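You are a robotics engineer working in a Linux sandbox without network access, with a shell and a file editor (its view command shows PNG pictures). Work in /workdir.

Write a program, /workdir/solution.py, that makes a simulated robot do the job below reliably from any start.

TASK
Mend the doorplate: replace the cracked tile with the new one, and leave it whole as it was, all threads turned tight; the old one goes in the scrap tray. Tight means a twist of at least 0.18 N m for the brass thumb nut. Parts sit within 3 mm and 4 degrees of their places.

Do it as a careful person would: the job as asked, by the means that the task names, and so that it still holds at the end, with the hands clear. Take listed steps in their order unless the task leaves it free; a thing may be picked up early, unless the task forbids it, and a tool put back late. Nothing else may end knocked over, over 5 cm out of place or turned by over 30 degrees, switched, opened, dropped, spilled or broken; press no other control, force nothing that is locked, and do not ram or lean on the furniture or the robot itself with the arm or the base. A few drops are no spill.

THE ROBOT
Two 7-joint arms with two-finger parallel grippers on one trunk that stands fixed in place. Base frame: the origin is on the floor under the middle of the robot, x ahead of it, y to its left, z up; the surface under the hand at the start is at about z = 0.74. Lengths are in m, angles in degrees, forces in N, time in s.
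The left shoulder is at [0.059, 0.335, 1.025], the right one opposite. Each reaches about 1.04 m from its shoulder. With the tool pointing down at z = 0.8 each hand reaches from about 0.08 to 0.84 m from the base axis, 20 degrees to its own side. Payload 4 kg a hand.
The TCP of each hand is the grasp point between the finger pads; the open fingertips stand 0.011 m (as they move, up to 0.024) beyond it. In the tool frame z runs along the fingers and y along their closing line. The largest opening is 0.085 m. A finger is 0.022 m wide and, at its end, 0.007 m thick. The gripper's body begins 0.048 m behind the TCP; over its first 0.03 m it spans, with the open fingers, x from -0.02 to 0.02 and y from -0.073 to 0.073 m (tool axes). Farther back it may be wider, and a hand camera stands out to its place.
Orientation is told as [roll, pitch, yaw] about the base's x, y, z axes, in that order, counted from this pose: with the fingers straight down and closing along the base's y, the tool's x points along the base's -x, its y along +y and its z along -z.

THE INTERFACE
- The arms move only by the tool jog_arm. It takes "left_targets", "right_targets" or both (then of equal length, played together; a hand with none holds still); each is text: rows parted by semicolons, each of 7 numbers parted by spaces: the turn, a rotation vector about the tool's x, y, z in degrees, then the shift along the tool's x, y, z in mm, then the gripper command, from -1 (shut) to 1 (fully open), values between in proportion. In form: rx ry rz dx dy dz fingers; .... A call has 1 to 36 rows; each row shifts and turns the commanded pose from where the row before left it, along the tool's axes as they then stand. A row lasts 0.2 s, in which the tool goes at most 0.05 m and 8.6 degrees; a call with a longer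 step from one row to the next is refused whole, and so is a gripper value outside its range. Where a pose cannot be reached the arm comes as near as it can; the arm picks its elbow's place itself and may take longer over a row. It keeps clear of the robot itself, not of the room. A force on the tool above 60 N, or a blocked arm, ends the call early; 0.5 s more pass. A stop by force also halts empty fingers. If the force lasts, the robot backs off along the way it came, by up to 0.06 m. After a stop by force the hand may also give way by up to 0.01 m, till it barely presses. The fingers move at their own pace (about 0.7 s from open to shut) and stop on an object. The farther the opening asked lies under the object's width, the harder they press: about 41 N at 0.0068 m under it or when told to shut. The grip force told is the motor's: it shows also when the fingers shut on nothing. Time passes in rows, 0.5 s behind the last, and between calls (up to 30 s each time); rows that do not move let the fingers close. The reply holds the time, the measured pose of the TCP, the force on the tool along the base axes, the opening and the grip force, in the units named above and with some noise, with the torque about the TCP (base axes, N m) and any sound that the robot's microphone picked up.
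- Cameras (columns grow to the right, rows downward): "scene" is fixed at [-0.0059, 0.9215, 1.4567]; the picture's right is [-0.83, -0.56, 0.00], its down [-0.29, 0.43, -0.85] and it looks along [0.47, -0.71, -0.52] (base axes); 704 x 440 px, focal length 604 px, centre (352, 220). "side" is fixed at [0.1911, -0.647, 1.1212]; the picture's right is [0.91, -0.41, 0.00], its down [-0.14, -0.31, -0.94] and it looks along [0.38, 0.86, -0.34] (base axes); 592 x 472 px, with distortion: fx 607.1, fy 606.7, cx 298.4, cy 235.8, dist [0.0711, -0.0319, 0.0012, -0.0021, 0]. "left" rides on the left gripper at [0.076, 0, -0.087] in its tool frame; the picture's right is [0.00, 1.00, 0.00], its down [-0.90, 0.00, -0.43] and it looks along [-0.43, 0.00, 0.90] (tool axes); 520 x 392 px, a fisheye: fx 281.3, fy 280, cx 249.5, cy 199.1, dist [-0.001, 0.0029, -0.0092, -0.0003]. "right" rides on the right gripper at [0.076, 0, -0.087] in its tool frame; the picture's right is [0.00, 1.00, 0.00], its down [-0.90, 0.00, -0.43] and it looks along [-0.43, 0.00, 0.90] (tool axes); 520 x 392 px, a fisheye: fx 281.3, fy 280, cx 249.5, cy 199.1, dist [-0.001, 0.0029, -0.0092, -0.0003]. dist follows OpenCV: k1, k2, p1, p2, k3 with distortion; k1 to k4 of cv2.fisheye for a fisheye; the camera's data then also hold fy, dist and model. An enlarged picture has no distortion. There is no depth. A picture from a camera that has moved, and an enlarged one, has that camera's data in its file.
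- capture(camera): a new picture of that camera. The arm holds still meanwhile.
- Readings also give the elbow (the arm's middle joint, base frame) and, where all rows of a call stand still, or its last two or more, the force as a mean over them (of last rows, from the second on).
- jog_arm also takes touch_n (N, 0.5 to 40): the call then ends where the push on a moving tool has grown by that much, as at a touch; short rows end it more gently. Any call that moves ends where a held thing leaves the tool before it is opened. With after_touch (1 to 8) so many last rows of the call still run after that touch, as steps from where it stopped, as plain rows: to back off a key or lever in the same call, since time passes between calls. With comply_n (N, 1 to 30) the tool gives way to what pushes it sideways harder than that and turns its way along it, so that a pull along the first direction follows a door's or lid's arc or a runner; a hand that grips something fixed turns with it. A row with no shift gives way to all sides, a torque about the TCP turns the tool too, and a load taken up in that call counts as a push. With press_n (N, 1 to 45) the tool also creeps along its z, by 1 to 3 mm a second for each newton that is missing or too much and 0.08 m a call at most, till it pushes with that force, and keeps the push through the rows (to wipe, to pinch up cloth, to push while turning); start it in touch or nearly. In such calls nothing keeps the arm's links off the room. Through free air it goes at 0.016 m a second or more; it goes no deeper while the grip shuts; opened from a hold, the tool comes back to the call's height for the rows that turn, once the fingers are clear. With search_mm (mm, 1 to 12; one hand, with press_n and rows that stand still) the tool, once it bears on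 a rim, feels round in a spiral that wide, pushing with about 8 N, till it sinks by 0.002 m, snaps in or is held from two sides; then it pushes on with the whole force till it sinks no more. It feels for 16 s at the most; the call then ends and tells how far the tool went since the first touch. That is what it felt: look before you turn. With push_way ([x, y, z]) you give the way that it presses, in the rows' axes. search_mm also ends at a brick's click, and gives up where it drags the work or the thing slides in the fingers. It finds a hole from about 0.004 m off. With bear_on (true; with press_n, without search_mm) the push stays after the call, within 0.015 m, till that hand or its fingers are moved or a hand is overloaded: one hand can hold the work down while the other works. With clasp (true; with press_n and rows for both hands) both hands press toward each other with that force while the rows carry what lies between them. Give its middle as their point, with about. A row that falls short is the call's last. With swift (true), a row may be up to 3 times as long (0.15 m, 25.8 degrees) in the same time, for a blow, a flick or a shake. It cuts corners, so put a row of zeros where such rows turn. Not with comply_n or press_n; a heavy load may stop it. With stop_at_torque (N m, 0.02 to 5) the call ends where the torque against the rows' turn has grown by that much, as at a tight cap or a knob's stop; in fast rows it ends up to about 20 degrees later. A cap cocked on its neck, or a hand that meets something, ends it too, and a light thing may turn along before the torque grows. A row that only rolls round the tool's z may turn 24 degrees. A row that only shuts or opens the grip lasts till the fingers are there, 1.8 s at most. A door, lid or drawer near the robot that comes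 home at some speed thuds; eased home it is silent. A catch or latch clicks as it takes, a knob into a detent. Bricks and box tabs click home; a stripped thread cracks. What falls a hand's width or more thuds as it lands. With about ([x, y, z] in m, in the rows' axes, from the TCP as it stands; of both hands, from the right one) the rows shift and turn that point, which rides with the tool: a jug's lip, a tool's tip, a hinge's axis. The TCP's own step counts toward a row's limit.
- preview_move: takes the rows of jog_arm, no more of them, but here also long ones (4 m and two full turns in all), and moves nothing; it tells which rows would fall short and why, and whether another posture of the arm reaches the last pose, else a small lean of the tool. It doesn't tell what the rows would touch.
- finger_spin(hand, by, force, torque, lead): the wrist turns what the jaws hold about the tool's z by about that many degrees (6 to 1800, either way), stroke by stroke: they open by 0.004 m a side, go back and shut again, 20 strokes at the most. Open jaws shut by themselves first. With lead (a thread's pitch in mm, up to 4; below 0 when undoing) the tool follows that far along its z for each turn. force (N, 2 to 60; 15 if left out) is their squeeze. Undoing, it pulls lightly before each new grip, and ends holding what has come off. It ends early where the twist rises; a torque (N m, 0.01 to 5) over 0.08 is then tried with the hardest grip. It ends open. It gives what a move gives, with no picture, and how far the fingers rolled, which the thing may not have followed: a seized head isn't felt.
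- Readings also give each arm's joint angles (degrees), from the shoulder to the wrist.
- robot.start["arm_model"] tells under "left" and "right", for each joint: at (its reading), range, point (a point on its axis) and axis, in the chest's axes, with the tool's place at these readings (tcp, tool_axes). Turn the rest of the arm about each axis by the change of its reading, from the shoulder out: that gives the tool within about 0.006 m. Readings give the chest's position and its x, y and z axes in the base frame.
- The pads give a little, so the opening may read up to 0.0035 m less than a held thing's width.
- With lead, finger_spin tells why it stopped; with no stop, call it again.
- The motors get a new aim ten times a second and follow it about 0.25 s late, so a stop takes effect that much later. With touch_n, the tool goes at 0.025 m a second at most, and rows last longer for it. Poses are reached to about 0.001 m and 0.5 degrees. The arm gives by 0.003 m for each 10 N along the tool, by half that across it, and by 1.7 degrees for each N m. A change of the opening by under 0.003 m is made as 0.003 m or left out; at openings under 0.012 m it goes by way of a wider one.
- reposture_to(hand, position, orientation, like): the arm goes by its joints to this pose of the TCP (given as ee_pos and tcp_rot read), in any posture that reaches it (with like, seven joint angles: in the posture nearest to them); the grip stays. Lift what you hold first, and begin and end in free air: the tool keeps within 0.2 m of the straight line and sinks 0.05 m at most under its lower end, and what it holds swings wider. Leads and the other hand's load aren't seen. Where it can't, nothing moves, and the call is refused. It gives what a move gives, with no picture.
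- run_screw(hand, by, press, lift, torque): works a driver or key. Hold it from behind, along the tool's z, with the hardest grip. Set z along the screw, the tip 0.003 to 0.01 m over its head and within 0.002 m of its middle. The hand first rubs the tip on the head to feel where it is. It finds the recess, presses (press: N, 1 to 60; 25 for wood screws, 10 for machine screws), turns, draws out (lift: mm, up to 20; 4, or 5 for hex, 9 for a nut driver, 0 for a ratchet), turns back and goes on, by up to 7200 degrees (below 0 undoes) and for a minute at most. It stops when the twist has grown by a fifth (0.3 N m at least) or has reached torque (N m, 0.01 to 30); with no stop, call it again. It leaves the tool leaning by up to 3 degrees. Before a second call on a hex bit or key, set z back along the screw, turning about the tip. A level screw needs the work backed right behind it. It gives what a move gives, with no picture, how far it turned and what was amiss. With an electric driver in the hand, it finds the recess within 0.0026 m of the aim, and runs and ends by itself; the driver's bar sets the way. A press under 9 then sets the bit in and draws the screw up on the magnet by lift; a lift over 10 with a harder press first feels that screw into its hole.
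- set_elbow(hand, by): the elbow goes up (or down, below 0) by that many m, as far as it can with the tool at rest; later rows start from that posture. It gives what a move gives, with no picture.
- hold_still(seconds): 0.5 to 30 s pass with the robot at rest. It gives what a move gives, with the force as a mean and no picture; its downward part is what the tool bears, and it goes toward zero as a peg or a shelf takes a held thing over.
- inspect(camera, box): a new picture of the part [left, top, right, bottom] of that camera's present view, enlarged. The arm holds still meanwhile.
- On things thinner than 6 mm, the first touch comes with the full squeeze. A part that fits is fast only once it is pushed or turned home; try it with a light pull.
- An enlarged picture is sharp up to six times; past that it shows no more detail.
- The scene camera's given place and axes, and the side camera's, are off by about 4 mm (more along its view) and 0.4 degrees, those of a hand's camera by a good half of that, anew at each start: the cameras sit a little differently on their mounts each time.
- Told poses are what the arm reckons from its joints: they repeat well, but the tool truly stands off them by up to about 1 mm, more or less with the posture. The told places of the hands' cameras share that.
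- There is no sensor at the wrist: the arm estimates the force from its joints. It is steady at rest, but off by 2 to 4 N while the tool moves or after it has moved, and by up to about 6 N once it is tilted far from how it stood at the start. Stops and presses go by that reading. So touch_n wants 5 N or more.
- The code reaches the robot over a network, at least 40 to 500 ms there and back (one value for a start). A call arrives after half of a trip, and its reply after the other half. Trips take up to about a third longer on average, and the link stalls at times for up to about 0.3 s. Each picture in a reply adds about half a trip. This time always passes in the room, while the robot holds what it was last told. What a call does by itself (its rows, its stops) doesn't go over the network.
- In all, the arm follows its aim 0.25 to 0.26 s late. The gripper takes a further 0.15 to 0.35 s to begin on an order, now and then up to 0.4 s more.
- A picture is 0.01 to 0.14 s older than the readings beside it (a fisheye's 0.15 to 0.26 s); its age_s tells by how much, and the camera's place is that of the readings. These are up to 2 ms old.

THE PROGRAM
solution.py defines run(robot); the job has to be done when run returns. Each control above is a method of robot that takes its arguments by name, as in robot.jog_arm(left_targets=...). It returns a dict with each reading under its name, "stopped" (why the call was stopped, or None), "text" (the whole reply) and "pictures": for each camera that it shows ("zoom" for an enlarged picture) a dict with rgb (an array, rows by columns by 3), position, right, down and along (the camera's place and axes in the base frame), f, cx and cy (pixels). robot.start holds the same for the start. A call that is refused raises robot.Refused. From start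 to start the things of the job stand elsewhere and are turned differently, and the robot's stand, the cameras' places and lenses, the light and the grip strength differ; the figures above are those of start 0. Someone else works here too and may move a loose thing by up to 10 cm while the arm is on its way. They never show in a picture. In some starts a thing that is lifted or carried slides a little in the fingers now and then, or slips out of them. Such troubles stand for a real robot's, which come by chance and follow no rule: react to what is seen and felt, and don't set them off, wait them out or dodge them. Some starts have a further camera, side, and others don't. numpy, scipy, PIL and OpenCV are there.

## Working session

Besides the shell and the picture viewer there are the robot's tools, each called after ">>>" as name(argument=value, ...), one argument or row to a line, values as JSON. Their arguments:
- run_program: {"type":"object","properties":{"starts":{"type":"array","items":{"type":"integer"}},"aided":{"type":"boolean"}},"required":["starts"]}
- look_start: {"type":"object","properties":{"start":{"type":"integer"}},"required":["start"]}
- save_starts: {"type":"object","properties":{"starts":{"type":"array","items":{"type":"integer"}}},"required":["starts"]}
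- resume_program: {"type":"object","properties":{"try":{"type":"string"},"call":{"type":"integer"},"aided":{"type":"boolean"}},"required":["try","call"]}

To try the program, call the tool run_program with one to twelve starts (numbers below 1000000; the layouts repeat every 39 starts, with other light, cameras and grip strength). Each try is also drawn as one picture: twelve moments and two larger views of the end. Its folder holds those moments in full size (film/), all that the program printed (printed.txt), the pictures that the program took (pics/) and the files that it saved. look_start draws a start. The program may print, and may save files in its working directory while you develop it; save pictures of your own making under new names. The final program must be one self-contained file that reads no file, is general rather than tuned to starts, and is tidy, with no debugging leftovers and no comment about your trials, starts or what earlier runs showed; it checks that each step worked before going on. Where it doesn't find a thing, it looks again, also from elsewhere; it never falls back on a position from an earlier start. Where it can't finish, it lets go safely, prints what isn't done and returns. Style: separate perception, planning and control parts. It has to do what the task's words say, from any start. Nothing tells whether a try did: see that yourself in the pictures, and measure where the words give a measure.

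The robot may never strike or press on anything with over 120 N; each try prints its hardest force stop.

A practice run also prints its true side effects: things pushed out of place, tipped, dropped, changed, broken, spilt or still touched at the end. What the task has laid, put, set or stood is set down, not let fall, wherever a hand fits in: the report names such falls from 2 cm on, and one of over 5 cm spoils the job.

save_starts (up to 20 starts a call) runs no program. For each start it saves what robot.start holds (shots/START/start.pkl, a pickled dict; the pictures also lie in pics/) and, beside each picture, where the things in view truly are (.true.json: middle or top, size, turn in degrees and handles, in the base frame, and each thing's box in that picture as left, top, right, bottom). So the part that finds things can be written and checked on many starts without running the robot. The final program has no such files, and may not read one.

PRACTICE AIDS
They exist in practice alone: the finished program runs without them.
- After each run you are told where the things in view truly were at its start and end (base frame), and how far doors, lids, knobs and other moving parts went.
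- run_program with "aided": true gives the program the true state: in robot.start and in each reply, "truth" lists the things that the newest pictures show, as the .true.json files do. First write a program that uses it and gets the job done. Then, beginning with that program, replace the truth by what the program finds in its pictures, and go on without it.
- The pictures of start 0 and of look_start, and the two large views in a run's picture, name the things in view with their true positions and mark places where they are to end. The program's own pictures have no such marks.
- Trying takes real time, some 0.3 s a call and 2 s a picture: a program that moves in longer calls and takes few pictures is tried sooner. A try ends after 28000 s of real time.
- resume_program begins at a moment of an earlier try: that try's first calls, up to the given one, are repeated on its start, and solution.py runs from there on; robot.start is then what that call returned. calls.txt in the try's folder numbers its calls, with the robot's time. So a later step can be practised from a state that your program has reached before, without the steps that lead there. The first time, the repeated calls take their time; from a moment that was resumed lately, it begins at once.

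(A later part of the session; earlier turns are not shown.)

>>> run_program(
  starts=[124,125,126,127,128,129,130,131,132,133,134,135],
)

```text
start 124: the program ran to its end; ended at 896 s after 436 calls; force stops 0; side effects: none; picture: runs/043_start124/film.png
truly, at the start (base frame, m): doorplate back middle [0.573, -0.067, 0.762], turned -99.0 degrees; new tile middle [0.651, -0.385, 0.754], turned -115.0 degrees; number five tile middle [0.581, -0.019, 0.758], turned -99.0 degrees; number three tile middle [0.566, -0.116, 0.758], turned -99.0 degrees; tile frame middle [0.573, -0.067, 0.769], turned -99.0 degrees; brass thumb nut middle [0.588, 0.023, 0.78], turned -99.0 degrees; brass thumb nut middle [0.559, -0.157, 0.78], turned -99.0 degrees; cracked tile middle [0.573, -0.067, 0.758], turned -99.0 degrees; scrap tray top [0.584, 0.219, 0.744], turned -96.0 degrees; tile board middle [0.621, -0.437, 0.748], turned -102.0 degrees; scrap tray middle [0.584, 0.219, 0.752], turned -96.0 degrees
truly, at the end (base frame, m): doorplate back middle [0.574, -0.067, 0.762], turned -98.0 degrees; new tile middle [0.574, -0.067, 0.758], turned -99.0 degrees; number five tile middle [0.581, -0.018, 0.758], turned -98.0 degrees; number three tile middle [0.567, -0.116, 0.758], turned -98.0 degrees; tile frame middle [0.573, -0.068, 0.769], turned -98.0 degrees; brass thumb nut middle [0.587, 0.023, 0.78], turned -154.0 degrees; brass thumb nut middle [0.561, -0.157, 0.78], turned -146.0 degrees; cracked tile middle [0.583, 0.218, 0.75], turned -97.0 degrees; scrap tray top [0.584, 0.219, 0.744], turned -96.0 degrees; scrap tray middle [0.584, 0.219, 0.752], turned -96.0 degrees; tile board middle [0.621, -0.437, 0.748], turned -102.0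 degrees
The left thumb nut is tightened with 0.45 N m.
The right thumb nut is tightened with 0.43 N m.
The doorplate is mended.

start 125: the program ran to its end; ended at 914 s after 466 calls; force stops 0; side effects: none; picture: runs/043_start125/film.png
truly, at the start (base frame, m): doorplate back middle [0.568, -0.002, 0.762], turned -92.0 degrees; new tile middle [0.651, -0.203, 0.754], turned 51.0 degrees; number five tile middle [0.57, 0.047, 0.758], turned -92.0 degrees; number three tile middle [0.566, -0.051, 0.758], turned -92.0 degrees; tile frame middle [0.568, -0.002, 0.769], turned -92.0 degrees; brass thumb nut middle [0.571, 0.089, 0.78], turned -92.0 degrees; brass thumb nut middle [0.565, -0.093, 0.78], turned -92.0 degrees; cracked tile middle [0.568, -0.002, 0.758], turned -92.0 degrees; scrap tray top [0.636, 0.268, 0.744], turned -84.0 degrees; tile board middle [0.673, -0.347, 0.748], turned -90.0 degrees; scrap tray middle [0.636, 0.268, 0.752], turned -84.0 degrees
truly, at the end (base frame, m): doorplate back middle [0.569, -0.002, 0.762], turned -91.0 degrees; new tile middle [0.568, -0.003, 0.758], turned -91.0 degrees; number five tile middle [0.57, 0.046, 0.758], turned -92.0 degrees; number three tile middle [0.568, -0.052, 0.758], turned -91.0 degrees; tile frame middle [0.569, -0.002, 0.769], turned -92.0 degrees; brass thumb nut middle [0.571, 0.089, 0.78], turned -144.0 degrees; brass thumb nut middle [0.566, -0.093, 0.78], turned -137.0 degrees; cracked tile middle [0.636, 0.268, 0.75], turned -91.0 degrees; scrap tray top [0.636, 0.268, 0.744], turned -84.0 degrees; scrap tray middle [0.636, 0.268, 0.752], turned -84.0 degrees; green plaque middle [0.22, -0.75, 0.957], turned 180.0 degrees; tile board middle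 [0.673, -0.347, 0.748], turned -90.0 degrees
Trying again, because the tile frame slipped out of the fingers.
The left thumb nut is tightened with 0.37 N m.
The right thumb nut is tightened with 0.29 N m.
The doorplate is mended.

start 126: the program ran to its end; ended at 1303 s after 573 calls; force stops 0; side effects: none; picture: runs/043_start126/film.png
truly, at the start (base frame, m): doorplate back middle [0.384, -0.018, 0.762], turned -87.0 degrees; new tile middle [0.569, -0.301, 0.754], turned -50.0 degrees; number five tile middle [0.381, 0.031, 0.758], turned -87.0 degrees; number three tile middle [0.386, -0.066, 0.758], turned -87.0 degrees; tile frame middle [0.384, -0.018, 0.769], turned -87.0 degrees; brass thumb nut middle [0.379, 0.073, 0.78], turned -87.0 degrees; brass thumb nut middle [0.389, -0.108, 0.78], turned -87.0 degrees; cracked tile middle [0.384, -0.018, 0.758], turned -87.0 degrees; scrap tray top [0.536, 0.265, 0.744], turned -113.0 degrees; scrap tray middle [0.536, 0.265, 0.752], turned -113.0 degrees; tile board middle [0.573, -0.347, 0.748], turned -90.0 degrees; doorplate leaflet middle [0.795, 0.043, 0.873], turned -83.0 degrees
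truly, at the end (base frame, m): doorplate back middle [0.384, -0.018, 0.762], turned -87.0 degrees; new tile middle [0.384, -0.017, 0.758], turned -87.0 degrees; number five tile middle [0.381, 0.032, 0.758], turned -87.0 degrees; number three tile middle [0.387, -0.067, 0.758], turned -87.0 degrees; tile frame middle [0.383, -0.018, 0.769], turned -87.0 degrees; brass thumb nut middle [0.379, 0.073, 0.78], turned -134.0 degrees; brass thumb nut middle [0.389, -0.109, 0.78], turned -108.0 degrees; cracked tile middle [0.536, 0.264, 0.75], turned -84.0 degrees; scrap tray top [0.536, 0.265, 0.744], turned -113.0 degrees; scrap tray middle [0.536, 0.265, 0.752], turned -113.0 degrees; tile board middle [0.573, -0.347, 0.748], turned -90.0 degrees
Trying again, because the tile frame slipped out of the fingers.
Trying again, because the left thumb nut slipped out of the fingers.
The left thumb nut is tightened with 0.39 N m.
The right thumb nut is tightened with 0.44 N m.
The doorplate is mended.

start 127: the program ran to its end; ended at 964 s after 522 calls; force stops 0; side effects: none; picture: runs/043_start127/film.png
truly, at the start (base frame, m): doorplate back middle [0.438, -0.161, 0.762], turned -100.0 degrees; new tile middle [0.616, -0.39, 0.754], turned -168.0 degrees; number five tile middle [0.447, -0.113, 0.758], turned -100.0 degrees; number three tile middle [0.43, -0.209, 0.758], turned -100.0 degrees; tile frame middle [0.438, -0.161, 0.769], turned -100.0 degrees; brass thumb nut middle [0.454, -0.071, 0.78], turned -100.0 degrees; brass thumb nut middle [0.423, -0.251, 0.78], turned -100.0 degrees; cracked tile middle [0.438, -0.161, 0.758], turned -100.0 degrees; scrap tray top [0.617, 0.143, 0.744], turned -96.0 degrees; scrap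 tray middle [0.617, 0.143, 0.752], turned -96.0 degrees; tile board middle [0.623, -0.45, 0.748], turned -90.0 degrees; doorplate leaflet middle [0.846, -0.042, 0.873], turned -99.0 degrees
truly, at the end (base frame, m): doorplate back middle [0.44, -0.161, 0.762], turned -100.0 degrees; new tile middle [0.44, -0.161, 0.758], turned -100.0 degrees; number five tile middle [0.448, -0.113, 0.758], turned -100.0 degrees; number three tile middle [0.431, -0.21, 0.758], turned -100.0 degrees; tile frame middle [0.44, -0.161, 0.769], turned -100.0 degrees; brass thumb nut middle [0.456, -0.072, 0.78], turned -148.0 degrees; brass thumb nut middle [0.424, -0.251, 0.78], turned -102.0 degrees; cracked tile middle [0.617, 0.142, 0.75], turned -97.0 degrees; scrap tray top [0.617, 0.143, 0.744], turned -96.0 degrees; tile board middle [0.623, -0.45, 0.748], turned -90.0 degrees; scrap tray middle [0.617, 0.143, 0.752], turned -96.0 degrees
The left thumb nut is tightened with 0.32 N m.
The right thumb nut is tightened with 0.45 N m.
The doorplate is mended.

start 128: the program ran to its end; ended at 816 s after 429 calls; force stops 0; side effects: none; picture: runs/043_start128/film.png
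truly, at the start (base frame, m): doorplate back middle [0.418, -0.077, 0.762], turned -101.0 degrees; new tile middle [0.591, -0.362, 0.754], turned 96.0 degrees; number five tile middle [0.428, -0.029, 0.758], turned -101.0 degrees; number three tile middle [0.409, -0.125, 0.758], turned -101.0 degrees; tile frame middle [0.418, -0.077, 0.769], turned -101.0 degrees; brass thumb nut middle [0.436, 0.013, 0.78], turned -101.0 degrees; brass thumb nut middle [0.4, -0.166, 0.78], turned -101.0 degrees; cracked tile middle [0.418, -0.077, 0.758], turned -101.0 degrees; scrap tray top [0.561, 0.178, 0.744], turned -102.0 degrees; scrap tray middle [0.561, 0.178, 0.752], turned -102.0 degrees; doorplate leaflet middle [0.769, -0.012, 0.873], turned -96.0 degrees; tile board middle [0.573, -0.397, 0.748], turned -90.0 degrees
truly, at the end (base frame, m): doorplate back middle [0.419, -0.076, 0.762], turned -101.0 degrees; new tile middle [0.419, -0.076, 0.758], turned -100.0 degrees; number five tile middle [0.428, -0.027, 0.758], turned -100.0 degrees; number three tile middle [0.41, -0.124, 0.758], turned -100.0 degrees; tile frame middle [0.418, -0.076, 0.769], turned -101.0 degrees; brass thumb nut middle [0.435, 0.013, 0.78], turned -148.0 degrees; brass thumb nut middle [0.402, -0.166, 0.78], turned -148.0 degrees; cracked tile middle [0.561, 0.177, 0.75], turned -99.0 degrees; scrap tray top [0.561, 0.178, 0.744], turned -102.0 degrees; tile board middle [0.573, -0.397, 0.748], turned -90.0 degrees; scrap tray middle [0.561, 0.178, 0.752], turned -102.0 degrees
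The left thumb nut is tightened with 0.29 N m.
The right thumb nut is tightened with 0.35 N m.
The doorplate is mended.

start 129: the program ran to its end; ended at 890 s after 432 calls; force stops 0; side effects: none; picture: runs/043_start129/film.png
truly, at the start (base frame, m): doorplate back middle [0.542, 0.043, 0.762], turned -76.0 degrees; new tile middle [0.597, -0.252, 0.754], turned -140.0 degrees; number five tile middle [0.53, 0.091, 0.758], turned -76.0 degrees; number three tile middle [0.554, -0.004, 0.758], turned -76.0 degrees; tile frame middle [0.542, 0.043, 0.769], turned -76.0 degrees; brass thumb nut middle [0.52, 0.131, 0.78], turned -76.0 degrees; brass thumb nut middle [0.565, -0.045, 0.78], turned -76.0 degrees; cracked tile middle [0.542, 0.043, 0.758], turned -76.0 degrees; scrap tray top [0.606, 0.32, 0.744], turned -74.0 degrees; scrap tray middle [0.606, 0.32, 0.752], turned -74.0 degrees; tile board middle [0.623, -0.297, 0.748], turned -90.0 degrees; doorplate leaflet middle [0.804, 0.081, 0.873], turned -88.0 degrees
truly, at the end (base frame, m): doorplate back middle [0.542, 0.043, 0.762], turned -76.0 degrees; new tile middle [0.542, 0.044, 0.758], turned -76.0 degrees; number five tile middle [0.53, 0.091, 0.758], turned -76.0 degrees; number three tile middle [0.554, -0.004, 0.758], turned -76.0 degrees; tile frame middle [0.542, 0.043, 0.769], turned -76.0 degrees; brass thumb nut middle [0.52, 0.131, 0.78], turned -123.0 degrees; brass thumb nut middle [0.564, -0.045, 0.78], turned -79.0 degrees; cracked tile middle [0.606, 0.319, 0.75], turned -73.0 degrees; scrap tray top [0.606, 0.32, 0.744], turned -74.0 degrees; scrap tray middle [0.606, 0.32, 0.752], turned -74.0 degrees; green plaque middle [0.171, -0.7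, 0.957], turned -180.0 degrees; tile board middle [0.623, -0.297, 0.748], turned -90.0 degrees
The left thumb nut is tightened with 0.37 N m.
The right thumb nut is tightened with 0.42 N m.
The doorplate is mended.

start 130: the program ran to its end; ended at 833 s after 434 calls; force stops 0; side effects: none; picture: runs/043_start130/film.png
truly, at the start (base frame, m): doorplate back middle [0.519, -0.077, 0.762], turned -113.0 degrees; new tile middle [0.489, -0.31, 0.754], turned -3.0 degrees; number five tile middle [0.538, -0.032, 0.758], turned -113.0 degrees; number three tile middle [0.5, -0.122, 0.758], turned -113.0 degrees; tile frame middle [0.519, -0.077, 0.769], turned -113.0 degrees; brass thumb nut middle [0.555, 0.007, 0.78], turned -113.0 degrees; brass thumb nut middle [0.484, -0.161, 0.78], turned -113.0 degrees; cracked tile middle [0.519, -0.077, 0.758], turned -113.0 degrees; scrap tray top [0.557, 0.188, 0.744], turned -71.0 degrees; scrap tray middle [0.557, 0.188, 0.752], turned -71.0 degrees; doorplate leaflet middle [0.748, -0.006, 0.873], turned -89.0 degrees; tile board middle [0.531, -0.437, 0.748], turned -103.0 degrees
truly, at the end (base frame, m): doorplate back middle [0.519, -0.076, 0.762], turned -112.0 degrees; new tile middle [0.519, -0.077, 0.758], turned -112.0 degrees; number five tile middle [0.538, -0.03, 0.758], turned -112.0 degrees; number three tile middle [0.5, -0.122, 0.758], turned -112.0 degrees; tile frame middle [0.52, -0.076, 0.769], turned -112.0 degrees; brass thumb nut middle [0.554, 0.008, 0.78], turned -159.0 degrees; brass thumb nut middle [0.485, -0.16, 0.78], turned -158.0 degrees; cracked tile middle [0.557, 0.188, 0.75], turned -108.0 degrees; scrap tray top [0.557, 0.188, 0.744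], turned -71.0 degrees; tile board middle [0.531, -0.437, 0.748], turned -103.0 degrees; scrap tray middle [0.557, 0.188, 0.752], turned -71.0 degrees
The left thumb nut is tightened with 0.31 N m.
The right thumb nut is tightened with 0.37 N m.
The doorplate is mended.

start 131: the program ran to its end; ended at 910 s after 437 calls; force stops 0; side effects: none; picture: runs/043_start131/film.png
truly, at the start (base frame, m): doorplate back middle [0.532, -0.073, 0.762], turned -106.0 degrees; new tile middle [0.58, -0.315, 0.754], turned -54.0 degrees; number five tile middle [0.545, -0.026, 0.758], turned -106.0 degrees; number three tile middle [0.519, -0.12, 0.758], turned -106.0 degrees; tile frame middle [0.532, -0.073, 0.769], turned -106.0 degrees; brass thumb nut middle [0.557, 0.015, 0.78], turned -106.0 degrees; brass thumb nut middle [0.508, -0.16, 0.78], turned -106.0 degrees; cracked tile middle [0.532, -0.073, 0.758], turned -106.0 degrees; scrap tray top [0.602, 0.193, 0.744], turned -89.0 degrees; tile board middle [0.623, -0.397, 0.748], turned -90.0 degrees; scrap tray middle [0.602, 0.193, 0.752], turned -89.0 degrees; doorplate leaflet middle [0.814, -0.017, 0.873], turned -83.0 degrees
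truly, at the end (base frame, m): doorplate back middle [0.533, -0.072, 0.762], turned -106.0 degrees; new tile middle [0.532, -0.072, 0.758], turned -106.0 degrees; number five tile middle [0.547, -0.025, 0.758], turned -106.0 degrees; number three tile middle [0.52, -0.119, 0.758], turned -105.0 degrees; tile frame middle [0.532, -0.072, 0.769], turned -106.0 degrees; brass thumb nut middle [0.557, 0.015, 0.78], turned -153.0 degrees; brass thumb nut middle [0.509, -0.16, 0.78], turned -153.0 degrees; cracked tile middle [0.602, 0.19, 0.75], turned -100.0 degrees; scrap tray top [0.602, 0.193, 0.744], turned -89.0 degrees; tile board middle [0.623, -0.397, 0.748], turned -90.0 degrees; scrap tray middle [0.602, 0.193, 0.752], turned -89.0 degrees
The left thumb nut is tightened with 0.40 N m.
The right thumb nut is tightened with 0.39 N m.
The doorplate is mended.

start 132: the program ran to its end; ended at 1061 s after 506 calls; force stops 0; side effects: none; picture: runs/043_start132/film.png
truly, at the start (base frame, m): doorplate back middle [0.556, -0.115, 0.762], turned -104.0 degrees; new tile middle [0.547, -0.358, 0.754], turned 176.0 degrees; number five tile middle [0.567, -0.068, 0.758], turned -104.0 degrees; number three tile middle [0.544, -0.163, 0.758], turned -104.0 degrees; tile frame middle [0.556, -0.115, 0.769], turned -104.0 degrees; brass thumb nut middle [0.578, -0.027, 0.78], turned -104.0 degrees; brass thumb nut middle [0.534, -0.204, 0.78], turned -104.0 degrees; cracked tile middle [0.556, -0.115, 0.758], turned -104.0 degrees; scrap tray top [0.582, 0.174, 0.744], turned -88.0 degrees; scrap tray middle [0.582, 0.174, 0.752], turned -88.0 degrees; tile board middle [0.598, -0.474, 0.748], turned -102.0 degrees
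truly, at the end (base frame, m): doorplate back middle [0.556, -0.114, 0.762], turned -104.0 degrees; new tile middle [0.557, -0.114, 0.758], turned -104.0 degrees; number five tile middle [0.568, -0.067, 0.758], turned -104.0 degrees; number three tile middle [0.545, -0.163, 0.758], turned -104.0 degrees; tile frame middle [0.556, -0.115, 0.769], turned -104.0 degrees; brass thumb nut middle [0.578, -0.026, 0.78], turned -150.0 degrees; brass thumb nut middle [0.535, -0.203, 0.78], turned -151.0 degrees; cracked tile middle [0.583, 0.173, 0.75], turned -101.0 degrees; scrap tray top [0.582, 0.174, 0.744], turned -88.0 degrees; scrap tray middle [0.582, 0.174, 0.752], turned -88.0 degrees; tile board middle [0.598, -0.474, 0.748], turned -102.0 degrees
The left thumb nut is tightened with 0.36 N m.
The right thumb nut is tightened with 0.38 N m.
The doorplate is mended.

start 133: the program ran to its end; ended at 986 s after 440 calls; force stops 0; side effects: none; picture: runs/043_start133/film.png
truly, at the start (base frame, m): doorplate back middle [0.577, -0.007, 0.762], turned -79.0 degrees; new tile middle [0.576, -0.295, 0.754], turned -147.0 degrees; number five tile middle [0.568, 0.041, 0.758], turned -79.0 degrees; number three tile middle [0.586, -0.055, 0.758], turned -79.0 degrees; tile frame middle [0.577, -0.007, 0.769], turned -79.0 degrees; brass thumb nut middle [0.56, 0.082, 0.78], turned -79.0 degrees; brass thumb nut middle [0.594, -0.096, 0.78], turned -79.0 degrees; cracked tile middle [0.577, -0.007, 0.758], turned -79.0 degrees; scrap tray top [0.607, 0.231, 0.744], turned -93.0 degrees; scrap tray middle [0.607, 0.231, 0.752], turned -93.0 degrees; tile board middle [0.617, -0.368, 0.748], turned -90.0 degrees; doorplate leaflet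 middle [0.797, 0.053, 0.873], turned -86.0 degrees
truly, at the end (base frame, m): doorplate back middle [0.577, -0.006, 0.762], turned -79.0 degrees; new tile middle [0.577, -0.006, 0.758], turned -79.0 degrees; number five tile middle [0.568, 0.042, 0.758], turned -80.0 degrees; number three tile middle [0.586, -0.055, 0.758], turned -79.0 degrees; tile frame middle [0.578, -0.006, 0.769], turned -80.0 degrees; brass thumb nut middle [0.56, 0.083, 0.78], turned -127.0 degrees; brass thumb nut middle [0.594, -0.096, 0.78], turned -82.0 degrees; cracked tile middle [0.606, 0.229, 0.75], turned -77.0 degrees; scrap tray top [0.607, 0.231, 0.744], turned -93.0 degrees; tile board middle [0.617, -0.368, 0.748], turned -90.0 degrees; scrap tray middle [0.607, 0.231, 0.752], turned -93.0 degrees; green plaque middle [0.17, -0.75, 0.957], turned 180.0 degrees
The left thumb nut is tightened with 0.40 N m.
The right thumb nut is tightened with 0.38 N m.
The doorplate is mended.

start 134: the program ran to its end; ended at 903 s after 449 calls; force stops 0; side effects: none; picture: runs/043_start134/film.png
truly, at the start (base frame, m): doorplate back middle [0.542, 0.039, 0.762], turned -134.0 degrees; new tile middle [0.624, -0.214, 0.754], turned 76.0 degrees; number five tile middle [0.576, 0.075, 0.758], turned -134.0 degrees; number three tile middle [0.508, 0.004, 0.758], turned -134.0 degrees; tile frame middle [0.542, 0.039, 0.769], turned -134.0 degrees; brass thumb nut middle [0.605, 0.105, 0.78], turned -134.0 degrees; brass thumb nut middle [0.478, -0.026, 0.78], turned -134.0 degrees; cracked tile middle [0.542, 0.039, 0.758], turned -134.0 degrees; scrap tray top [0.667, 0.311, 0.744], turned -81.0 degrees; scrap tray middle [0.667, 0.311, 0.752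], turned -81.0 degrees; tile board middle [0.673, -0.297, 0.748], turned -90.0 degrees
truly, at the end (base frame, m): doorplate back middle [0.542, 0.04, 0.762], turned -134.0 degrees; new tile middle [0.541, 0.04, 0.758], turned -134.0 degrees; number five tile middle [0.576, 0.075, 0.758], turned -134.0 degrees; number three tile middle [0.508, 0.005, 0.758], turned -134.0 degrees; tile frame middle [0.542, 0.04, 0.769], turned -134.0 degrees; brass thumb nut middle [0.605, 0.105, 0.78], turned 134.0 degrees; brass thumb nut middle [0.478, -0.025, 0.78], turned 134.0 degrees; cracked tile middle [0.67, 0.312, 0.75], turned -133.0 degrees; scrap tray top [0.668, 0.311, 0.744], turned -81.0 degrees; green plaque middle [0.221, -0.7, 0.957], turned -180.0 degrees; scrap tray middle [0.668, 0.311, 0.752], turned -81.0 degrees; tile board middle [0.673, -0.297, 0.748], turned -90.0 degrees
Trying again, because the tile frame slipped out of the fingers.
The left thumb nut is tightened with 0.39 N m.
The right thumb nut is tightened with 0.53 N m.
The doorplate is mended.

start 135: the program ran to its end; ended at 1001 s after 508 calls; force stops 0; side effects: none; picture: runs/043_start135/film.png
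truly, at the start (base frame, m): doorplate back middle [0.579, -0.13, 0.762], turned -96.0 degrees; new tile middle [0.564, -0.358, 0.752], turned -139.0 degrees; number five tile middle [0.584, -0.081, 0.758], turned -96.0 degrees; number three tile middle [0.574, -0.179, 0.758], turned -96.0 degrees; tile frame middle [0.579, -0.13, 0.769], turned -96.0 degrees; brass thumb nut middle [0.589, -0.04, 0.78], turned -96.0 degrees; brass thumb nut middle [0.569, -0.221, 0.78], turned -96.0 degrees; cracked tile middle [0.579, -0.13, 0.758], turned -96.0 degrees; scrap tray top [0.648, 0.133, 0.744], turned -104.0 degrees; scrap tray middle [0.648, 0.133, 0.752], turned -104.0 degrees; tile board middle [0.673, -0.447, 0.748], turned -90.0 degrees
truly, at the end (base frame, m): doorplate back middle [0.579, -0.13, 0.762], turned -96.0 degrees; new tile middle [0.578, -0.13, 0.758], turned -96.0 degrees; number five tile middle [0.584, -0.08, 0.758], turned -96.0 degrees; number three tile middle [0.574, -0.178, 0.758], turned -96.0 degrees; tile frame middle [0.579, -0.13, 0.769], turned -96.0 degrees; brass thumb nut middle [0.588, -0.039, 0.78], turned -144.0 degrees; brass thumb nut middle [0.569, -0.22, 0.78], turned -98.0 degrees; cracked tile middle [0.648, 0.133, 0.75], turned -93.0 degrees; scrap tray top [0.648, 0.133, 0.744], turned -104.0 degrees
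The left thumb nut is tightened with 0.36 N m.
The right thumb nut is tightened with 0.36 N m.
The doorplate is mended.
```

```bash
cd /workdir && cmp solution.py final_043.py && echo same; wc -l solution.py; python3 -m py_compile solution.py && echo ok; grep -nE "open\(|truth|pickle|imwrite|\.save\(" solution.py | head
```

```text
same
1939 solution.py
ok
```

>>> run_program(
  starts=[136,137,138],
)

```text
start 136: the program ran to its end; ended at 1068 s after 515 calls; force stops 0; side effects: none; picture: runs/044_start136/film.png
truly, at the start (base frame, m): doorplate back middle [0.674, -0.105, 0.762], turned -70.0 degrees; new tile middle [0.693, -0.397, 0.754], turned -65.0 degrees; number five tile middle [0.658, -0.059, 0.758], turned -70.0 degrees; number three tile middle [0.691, -0.152, 0.758], turned -70.0 degrees; tile frame middle [0.674, -0.105, 0.769], turned -70.0 degrees; brass thumb nut middle [0.643, -0.02, 0.78], turned -70.0 degrees; brass thumb nut middle [0.706, -0.191, 0.78], turned -70.0 degrees; cracked tile middle [0.674, -0.105, 0.758], turned -70.0 degrees; scrap tray top [0.701, 0.162, 0.744], turned -121.0 degrees; scrap tray middle [0.701, 0.162, 0.752], turned -121.0 degrees
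truly, at the end (base frame, m): doorplate back middle [0.675, -0.106, 0.762], turned -70.0 degrees; new tile middle [0.675, -0.106, 0.758], turned -70.0 degrees; number five tile middle [0.658, -0.059, 0.758], turned -70.0 degrees; number three tile middle [0.692, -0.152, 0.758], turned -70.0 degrees; tile frame middle [0.674, -0.106, 0.769], turned -70.0 degrees; brass thumb nut middle [0.643, -0.02, 0.78], turned -69.0 degrees; brass thumb nut middle [0.706, -0.191, 0.78], turned 89.0 degrees; cracked tile middle [0.7, 0.162, 0.75], turned -68.0 degrees; scrap tray top [0.701, 0.162, 0.744], turned -121.0 degrees
The left thumb nut is tightened with 0.31 N m.
The right thumb nut is tightened with 0.43 N m.
The doorplate is mended.

start 137: the program ran to its end; ended at 967 s after 502 calls; force stops 0; side effects: none; picture: runs/044_start137/film.png
truly, at the start (base frame, m): doorplate back middle [0.595, -0.119, 0.762], turned -108.0 degrees; new tile middle [0.585, -0.395, 0.754], turned 89.0 degrees; number five tile middle [0.61, -0.072, 0.758], turned -108.0 degrees; number three tile middle [0.58, -0.165, 0.758], turned -108.0 degrees; tile frame middle [0.595, -0.119, 0.769], turned -108.0 degrees; brass thumb nut middle [0.623, -0.032, 0.78], turned -108.0 degrees; brass thumb nut middle [0.567, -0.205, 0.78], turned -108.0 degrees; cracked tile middle [0.595, -0.119, 0.758], turned -108.0 degrees; scrap tray top [0.669, 0.142, 0.744], turned -94.0 degrees; tile board middle [0.657, -0.451, 0.748], turned -89.0 degrees; scrap tray middle [0.669, 0.142, 0.752], turned -94.0 degrees
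truly, at the end (base frame, m): doorplate back middle [0.595, -0.116, 0.762], turned -108.0 degrees; new tile middle [0.595, -0.116, 0.758], turned -108.0 degrees; number five tile middle [0.611, -0.069, 0.758], turned -108.0 degrees; number three tile middle [0.581, -0.163, 0.758], turned -108.0 degrees; tile frame middle [0.595, -0.117, 0.769], turned -108.0 degrees; brass thumb nut middle [0.623, -0.03, 0.78], turned -155.0 degrees; brass thumb nut middle [0.567, -0.203, 0.78], turned -155.0 degrees; cracked tile middle [0.669, 0.142, 0.75], turned -105.0 degrees; scrap tray top [0.669, 0.142, 0.744], turned -94.0 degrees; tile board middle [0.657, -0.451, 0.748], turned -89.0 degrees
The left thumb nut is tightened with 0.39 N m.
The right thumb nut is tightened with 0.40 N m.
The doorplate is mended.

start 138: the program ran to its end; ended at 878 s after 420 calls; force stops 0; side effects: none; picture: runs/044_start138/film.png
truly, at the start (base frame, m): doorplate back middle [0.398, -0.084, 0.762], turned -81.0 degrees; new tile middle [0.478, -0.349, 0.754], turned 33.0 degrees; number five tile middle [0.391, -0.036, 0.758], turned -81.0 degrees; number three tile middle [0.406, -0.133, 0.758], turned -81.0 degrees; tile frame middle [0.398, -0.084, 0.769], turned -81.0 degrees; brass thumb nut middle [0.385, 0.006, 0.78], turned -81.0 degrees; brass thumb nut middle [0.412, -0.174, 0.78], turned -81.0 degrees; cracked tile middle [0.398, -0.084, 0.758], turned -81.0 degrees; scrap tray top [0.543, 0.185, 0.744], turned -84.0 degrees; scrap tray middle [0.543, 0.185, 0.752], turned -84.0 degrees; tile board middle [0.564, -0.413, 0.748], turned -100.0 degrees; doorplate leaflet middle [0.746, -0.004, 0.873], turned -93.0 degrees
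truly, at the end (base frame, m): doorplate back middle [0.4, -0.084, 0.762], turned -82.0 degrees; new tile middle [0.4, -0.083, 0.758], turned -82.0 degrees; number five tile middle [0.392, -0.035, 0.758], turned -82.0 degrees; number three tile middle [0.407, -0.132, 0.758], turned -81.0 degrees; tile frame middle [0.399, -0.084, 0.769], turned -81.0 degrees; brass thumb nut middle [0.387, 0.006, 0.78], turned -129.0 degrees; brass thumb nut middle [0.413, -0.174, 0.78], turned -84.0 degrees; cracked tile middle [0.543, 0.184, 0.75], turned -79.0 degrees; scrap tray top [0.543, 0.185, 0.744], turned -84.0 degrees; tile board middle [0.564, -0.413, 0.748], turned -100.0 degrees; scrap tray middle [0.543, 0.185, 0.752], turned -84.0 degrees
The left thumb nut is tightened with 0.32 N m.
The right thumb nut is tightened with 0.41 N m.
The doorplate is mended.
```

```bash
cd /workdir; for s in 136 137 138; do echo "== $s"; ls runs/044_start$s | tr '\n' ' '; echo; cat runs/044_start$s/printed.txt; grep -ciE "slip|left the|leaves|thud|lost" runs/044_start$s/calls.txt; grep -iE "slip|left the|leaves|thud|lost" runs/044_start$s/calls.txt | cut -c1-260; done; echo; for s in 125 126 134; do echo "== $s"; cat runs/043_start$s/printed.txt;  grep -iE "slip|left the|leaves|thud|lost" runs/043_start$s/calls.txt | cut -c1-260; done
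```

```text
== 136
calls.txt film film.png pics printed.txt solution.py 
The left thumb nut is tightened with 0.31 N m.
The right thumb nut is tightened with 0.43 N m.
The doorplate is mended.
0
== 137
calls.txt film film.png pics printed.txt solution.py 
The left thumb nut is tightened with 0.39 N m.
The right thumb nut is tightened with 0.40 N m.
The doorplate is mended.
0
== 138
calls.txt film film.png pics printed.txt solution.py 
The left thumb nut is tightened with 0.32 N m.
The right thumb nut is tightened with 0.41 N m.
The doorplate is mended.
0

== 125
Trying again, because the tile frame slipped out of the fingers.
The left thumb nut is tightened with 0.37 N m.
The right thumb nut is tightened with 0.29 N m.
The doorplate is mended.
== 126
Trying again, because the tile frame slipped out of the fingers.
Trying again, because the left thumb nut slipped out of the fingers.
The left thumb nut is tightened with 0.39 N m.
The right thumb nut is tightened with 0.44 N m.
The doorplate is mended.
== 134
Trying again, because the tile frame slipped out of the fingers.
The left thumb nut is tightened with 0.39 N m.
The right thumb nut is tightened with 0.53 N m.
The doorplate is mended.
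```

View /workdir/runs/044_start136/film.png

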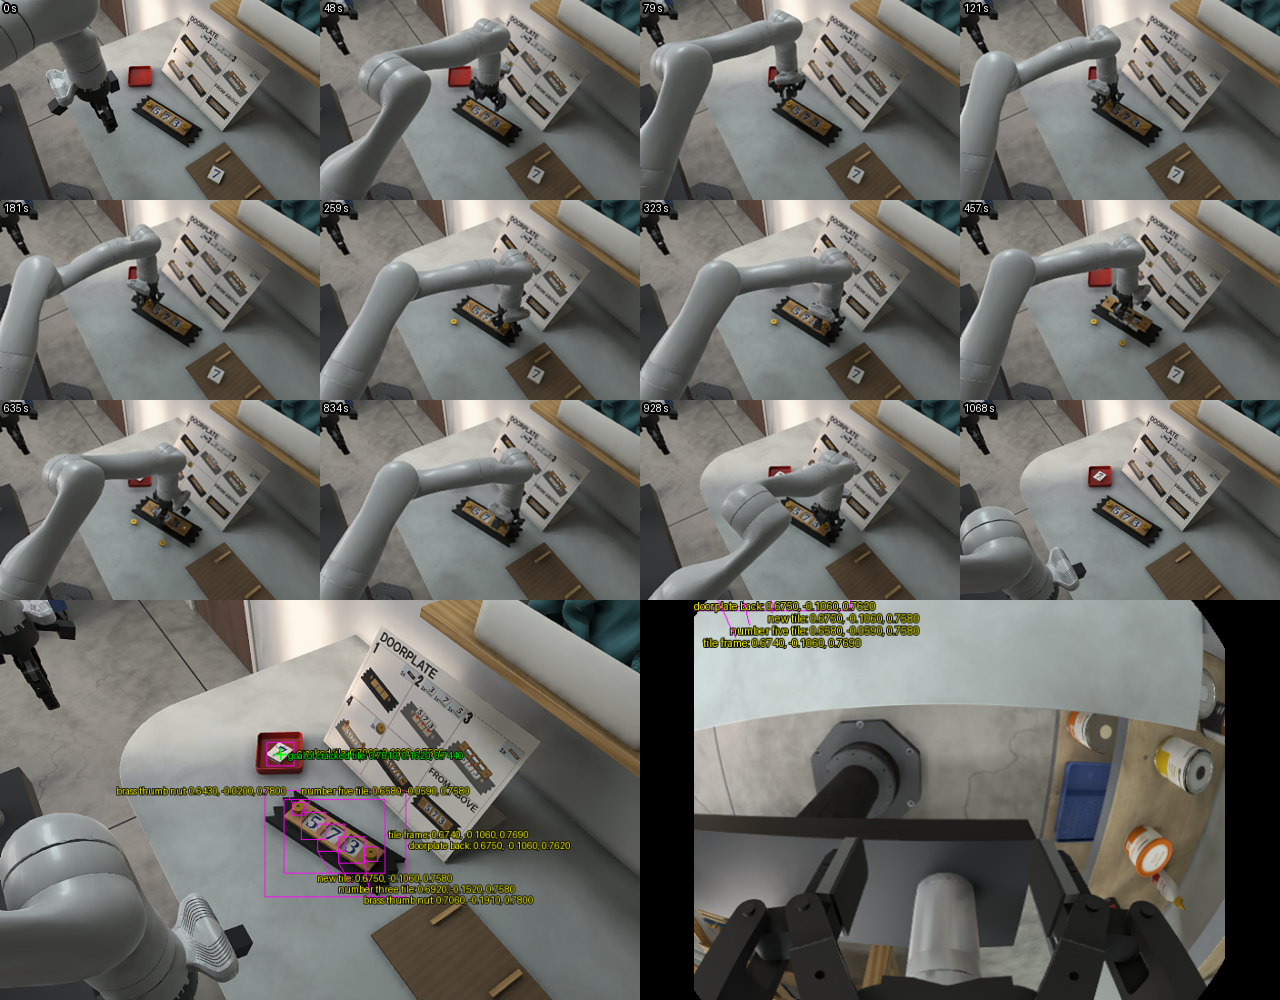

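View /workdir/runs/044_start137/film.png

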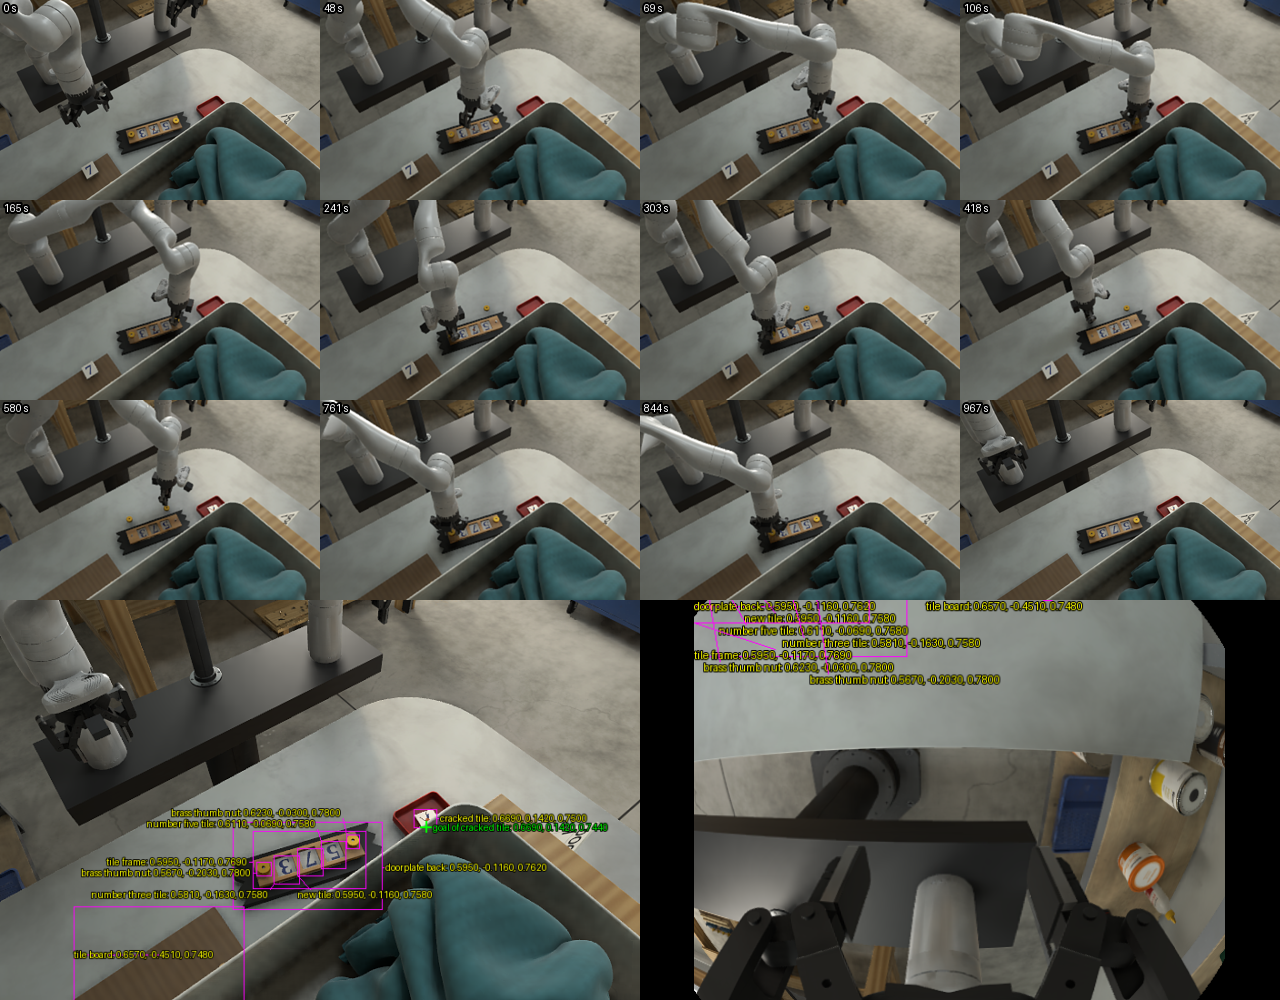

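View /workdir/runs/044_start138/film.png

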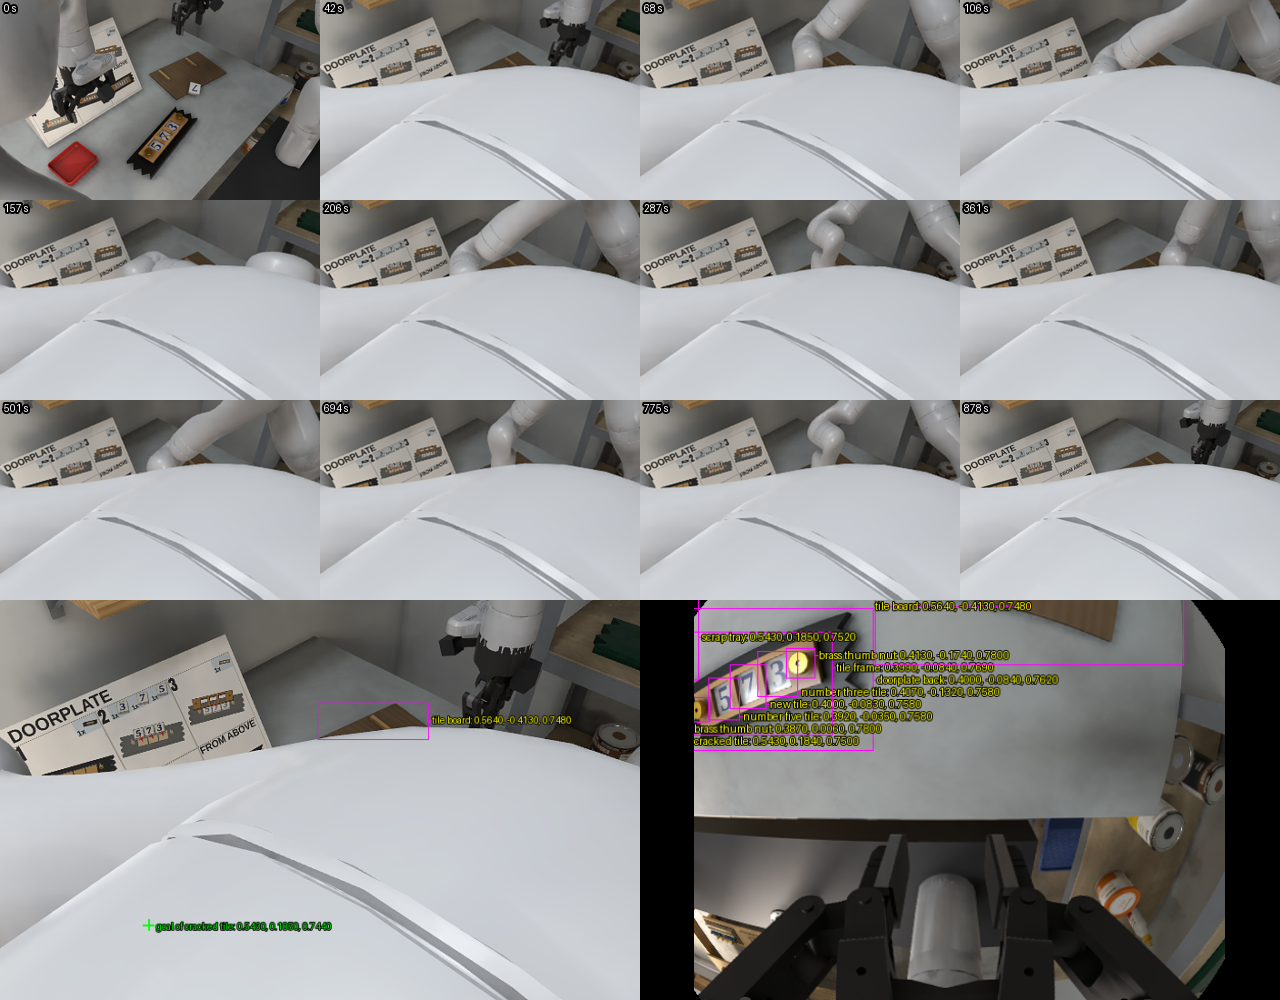

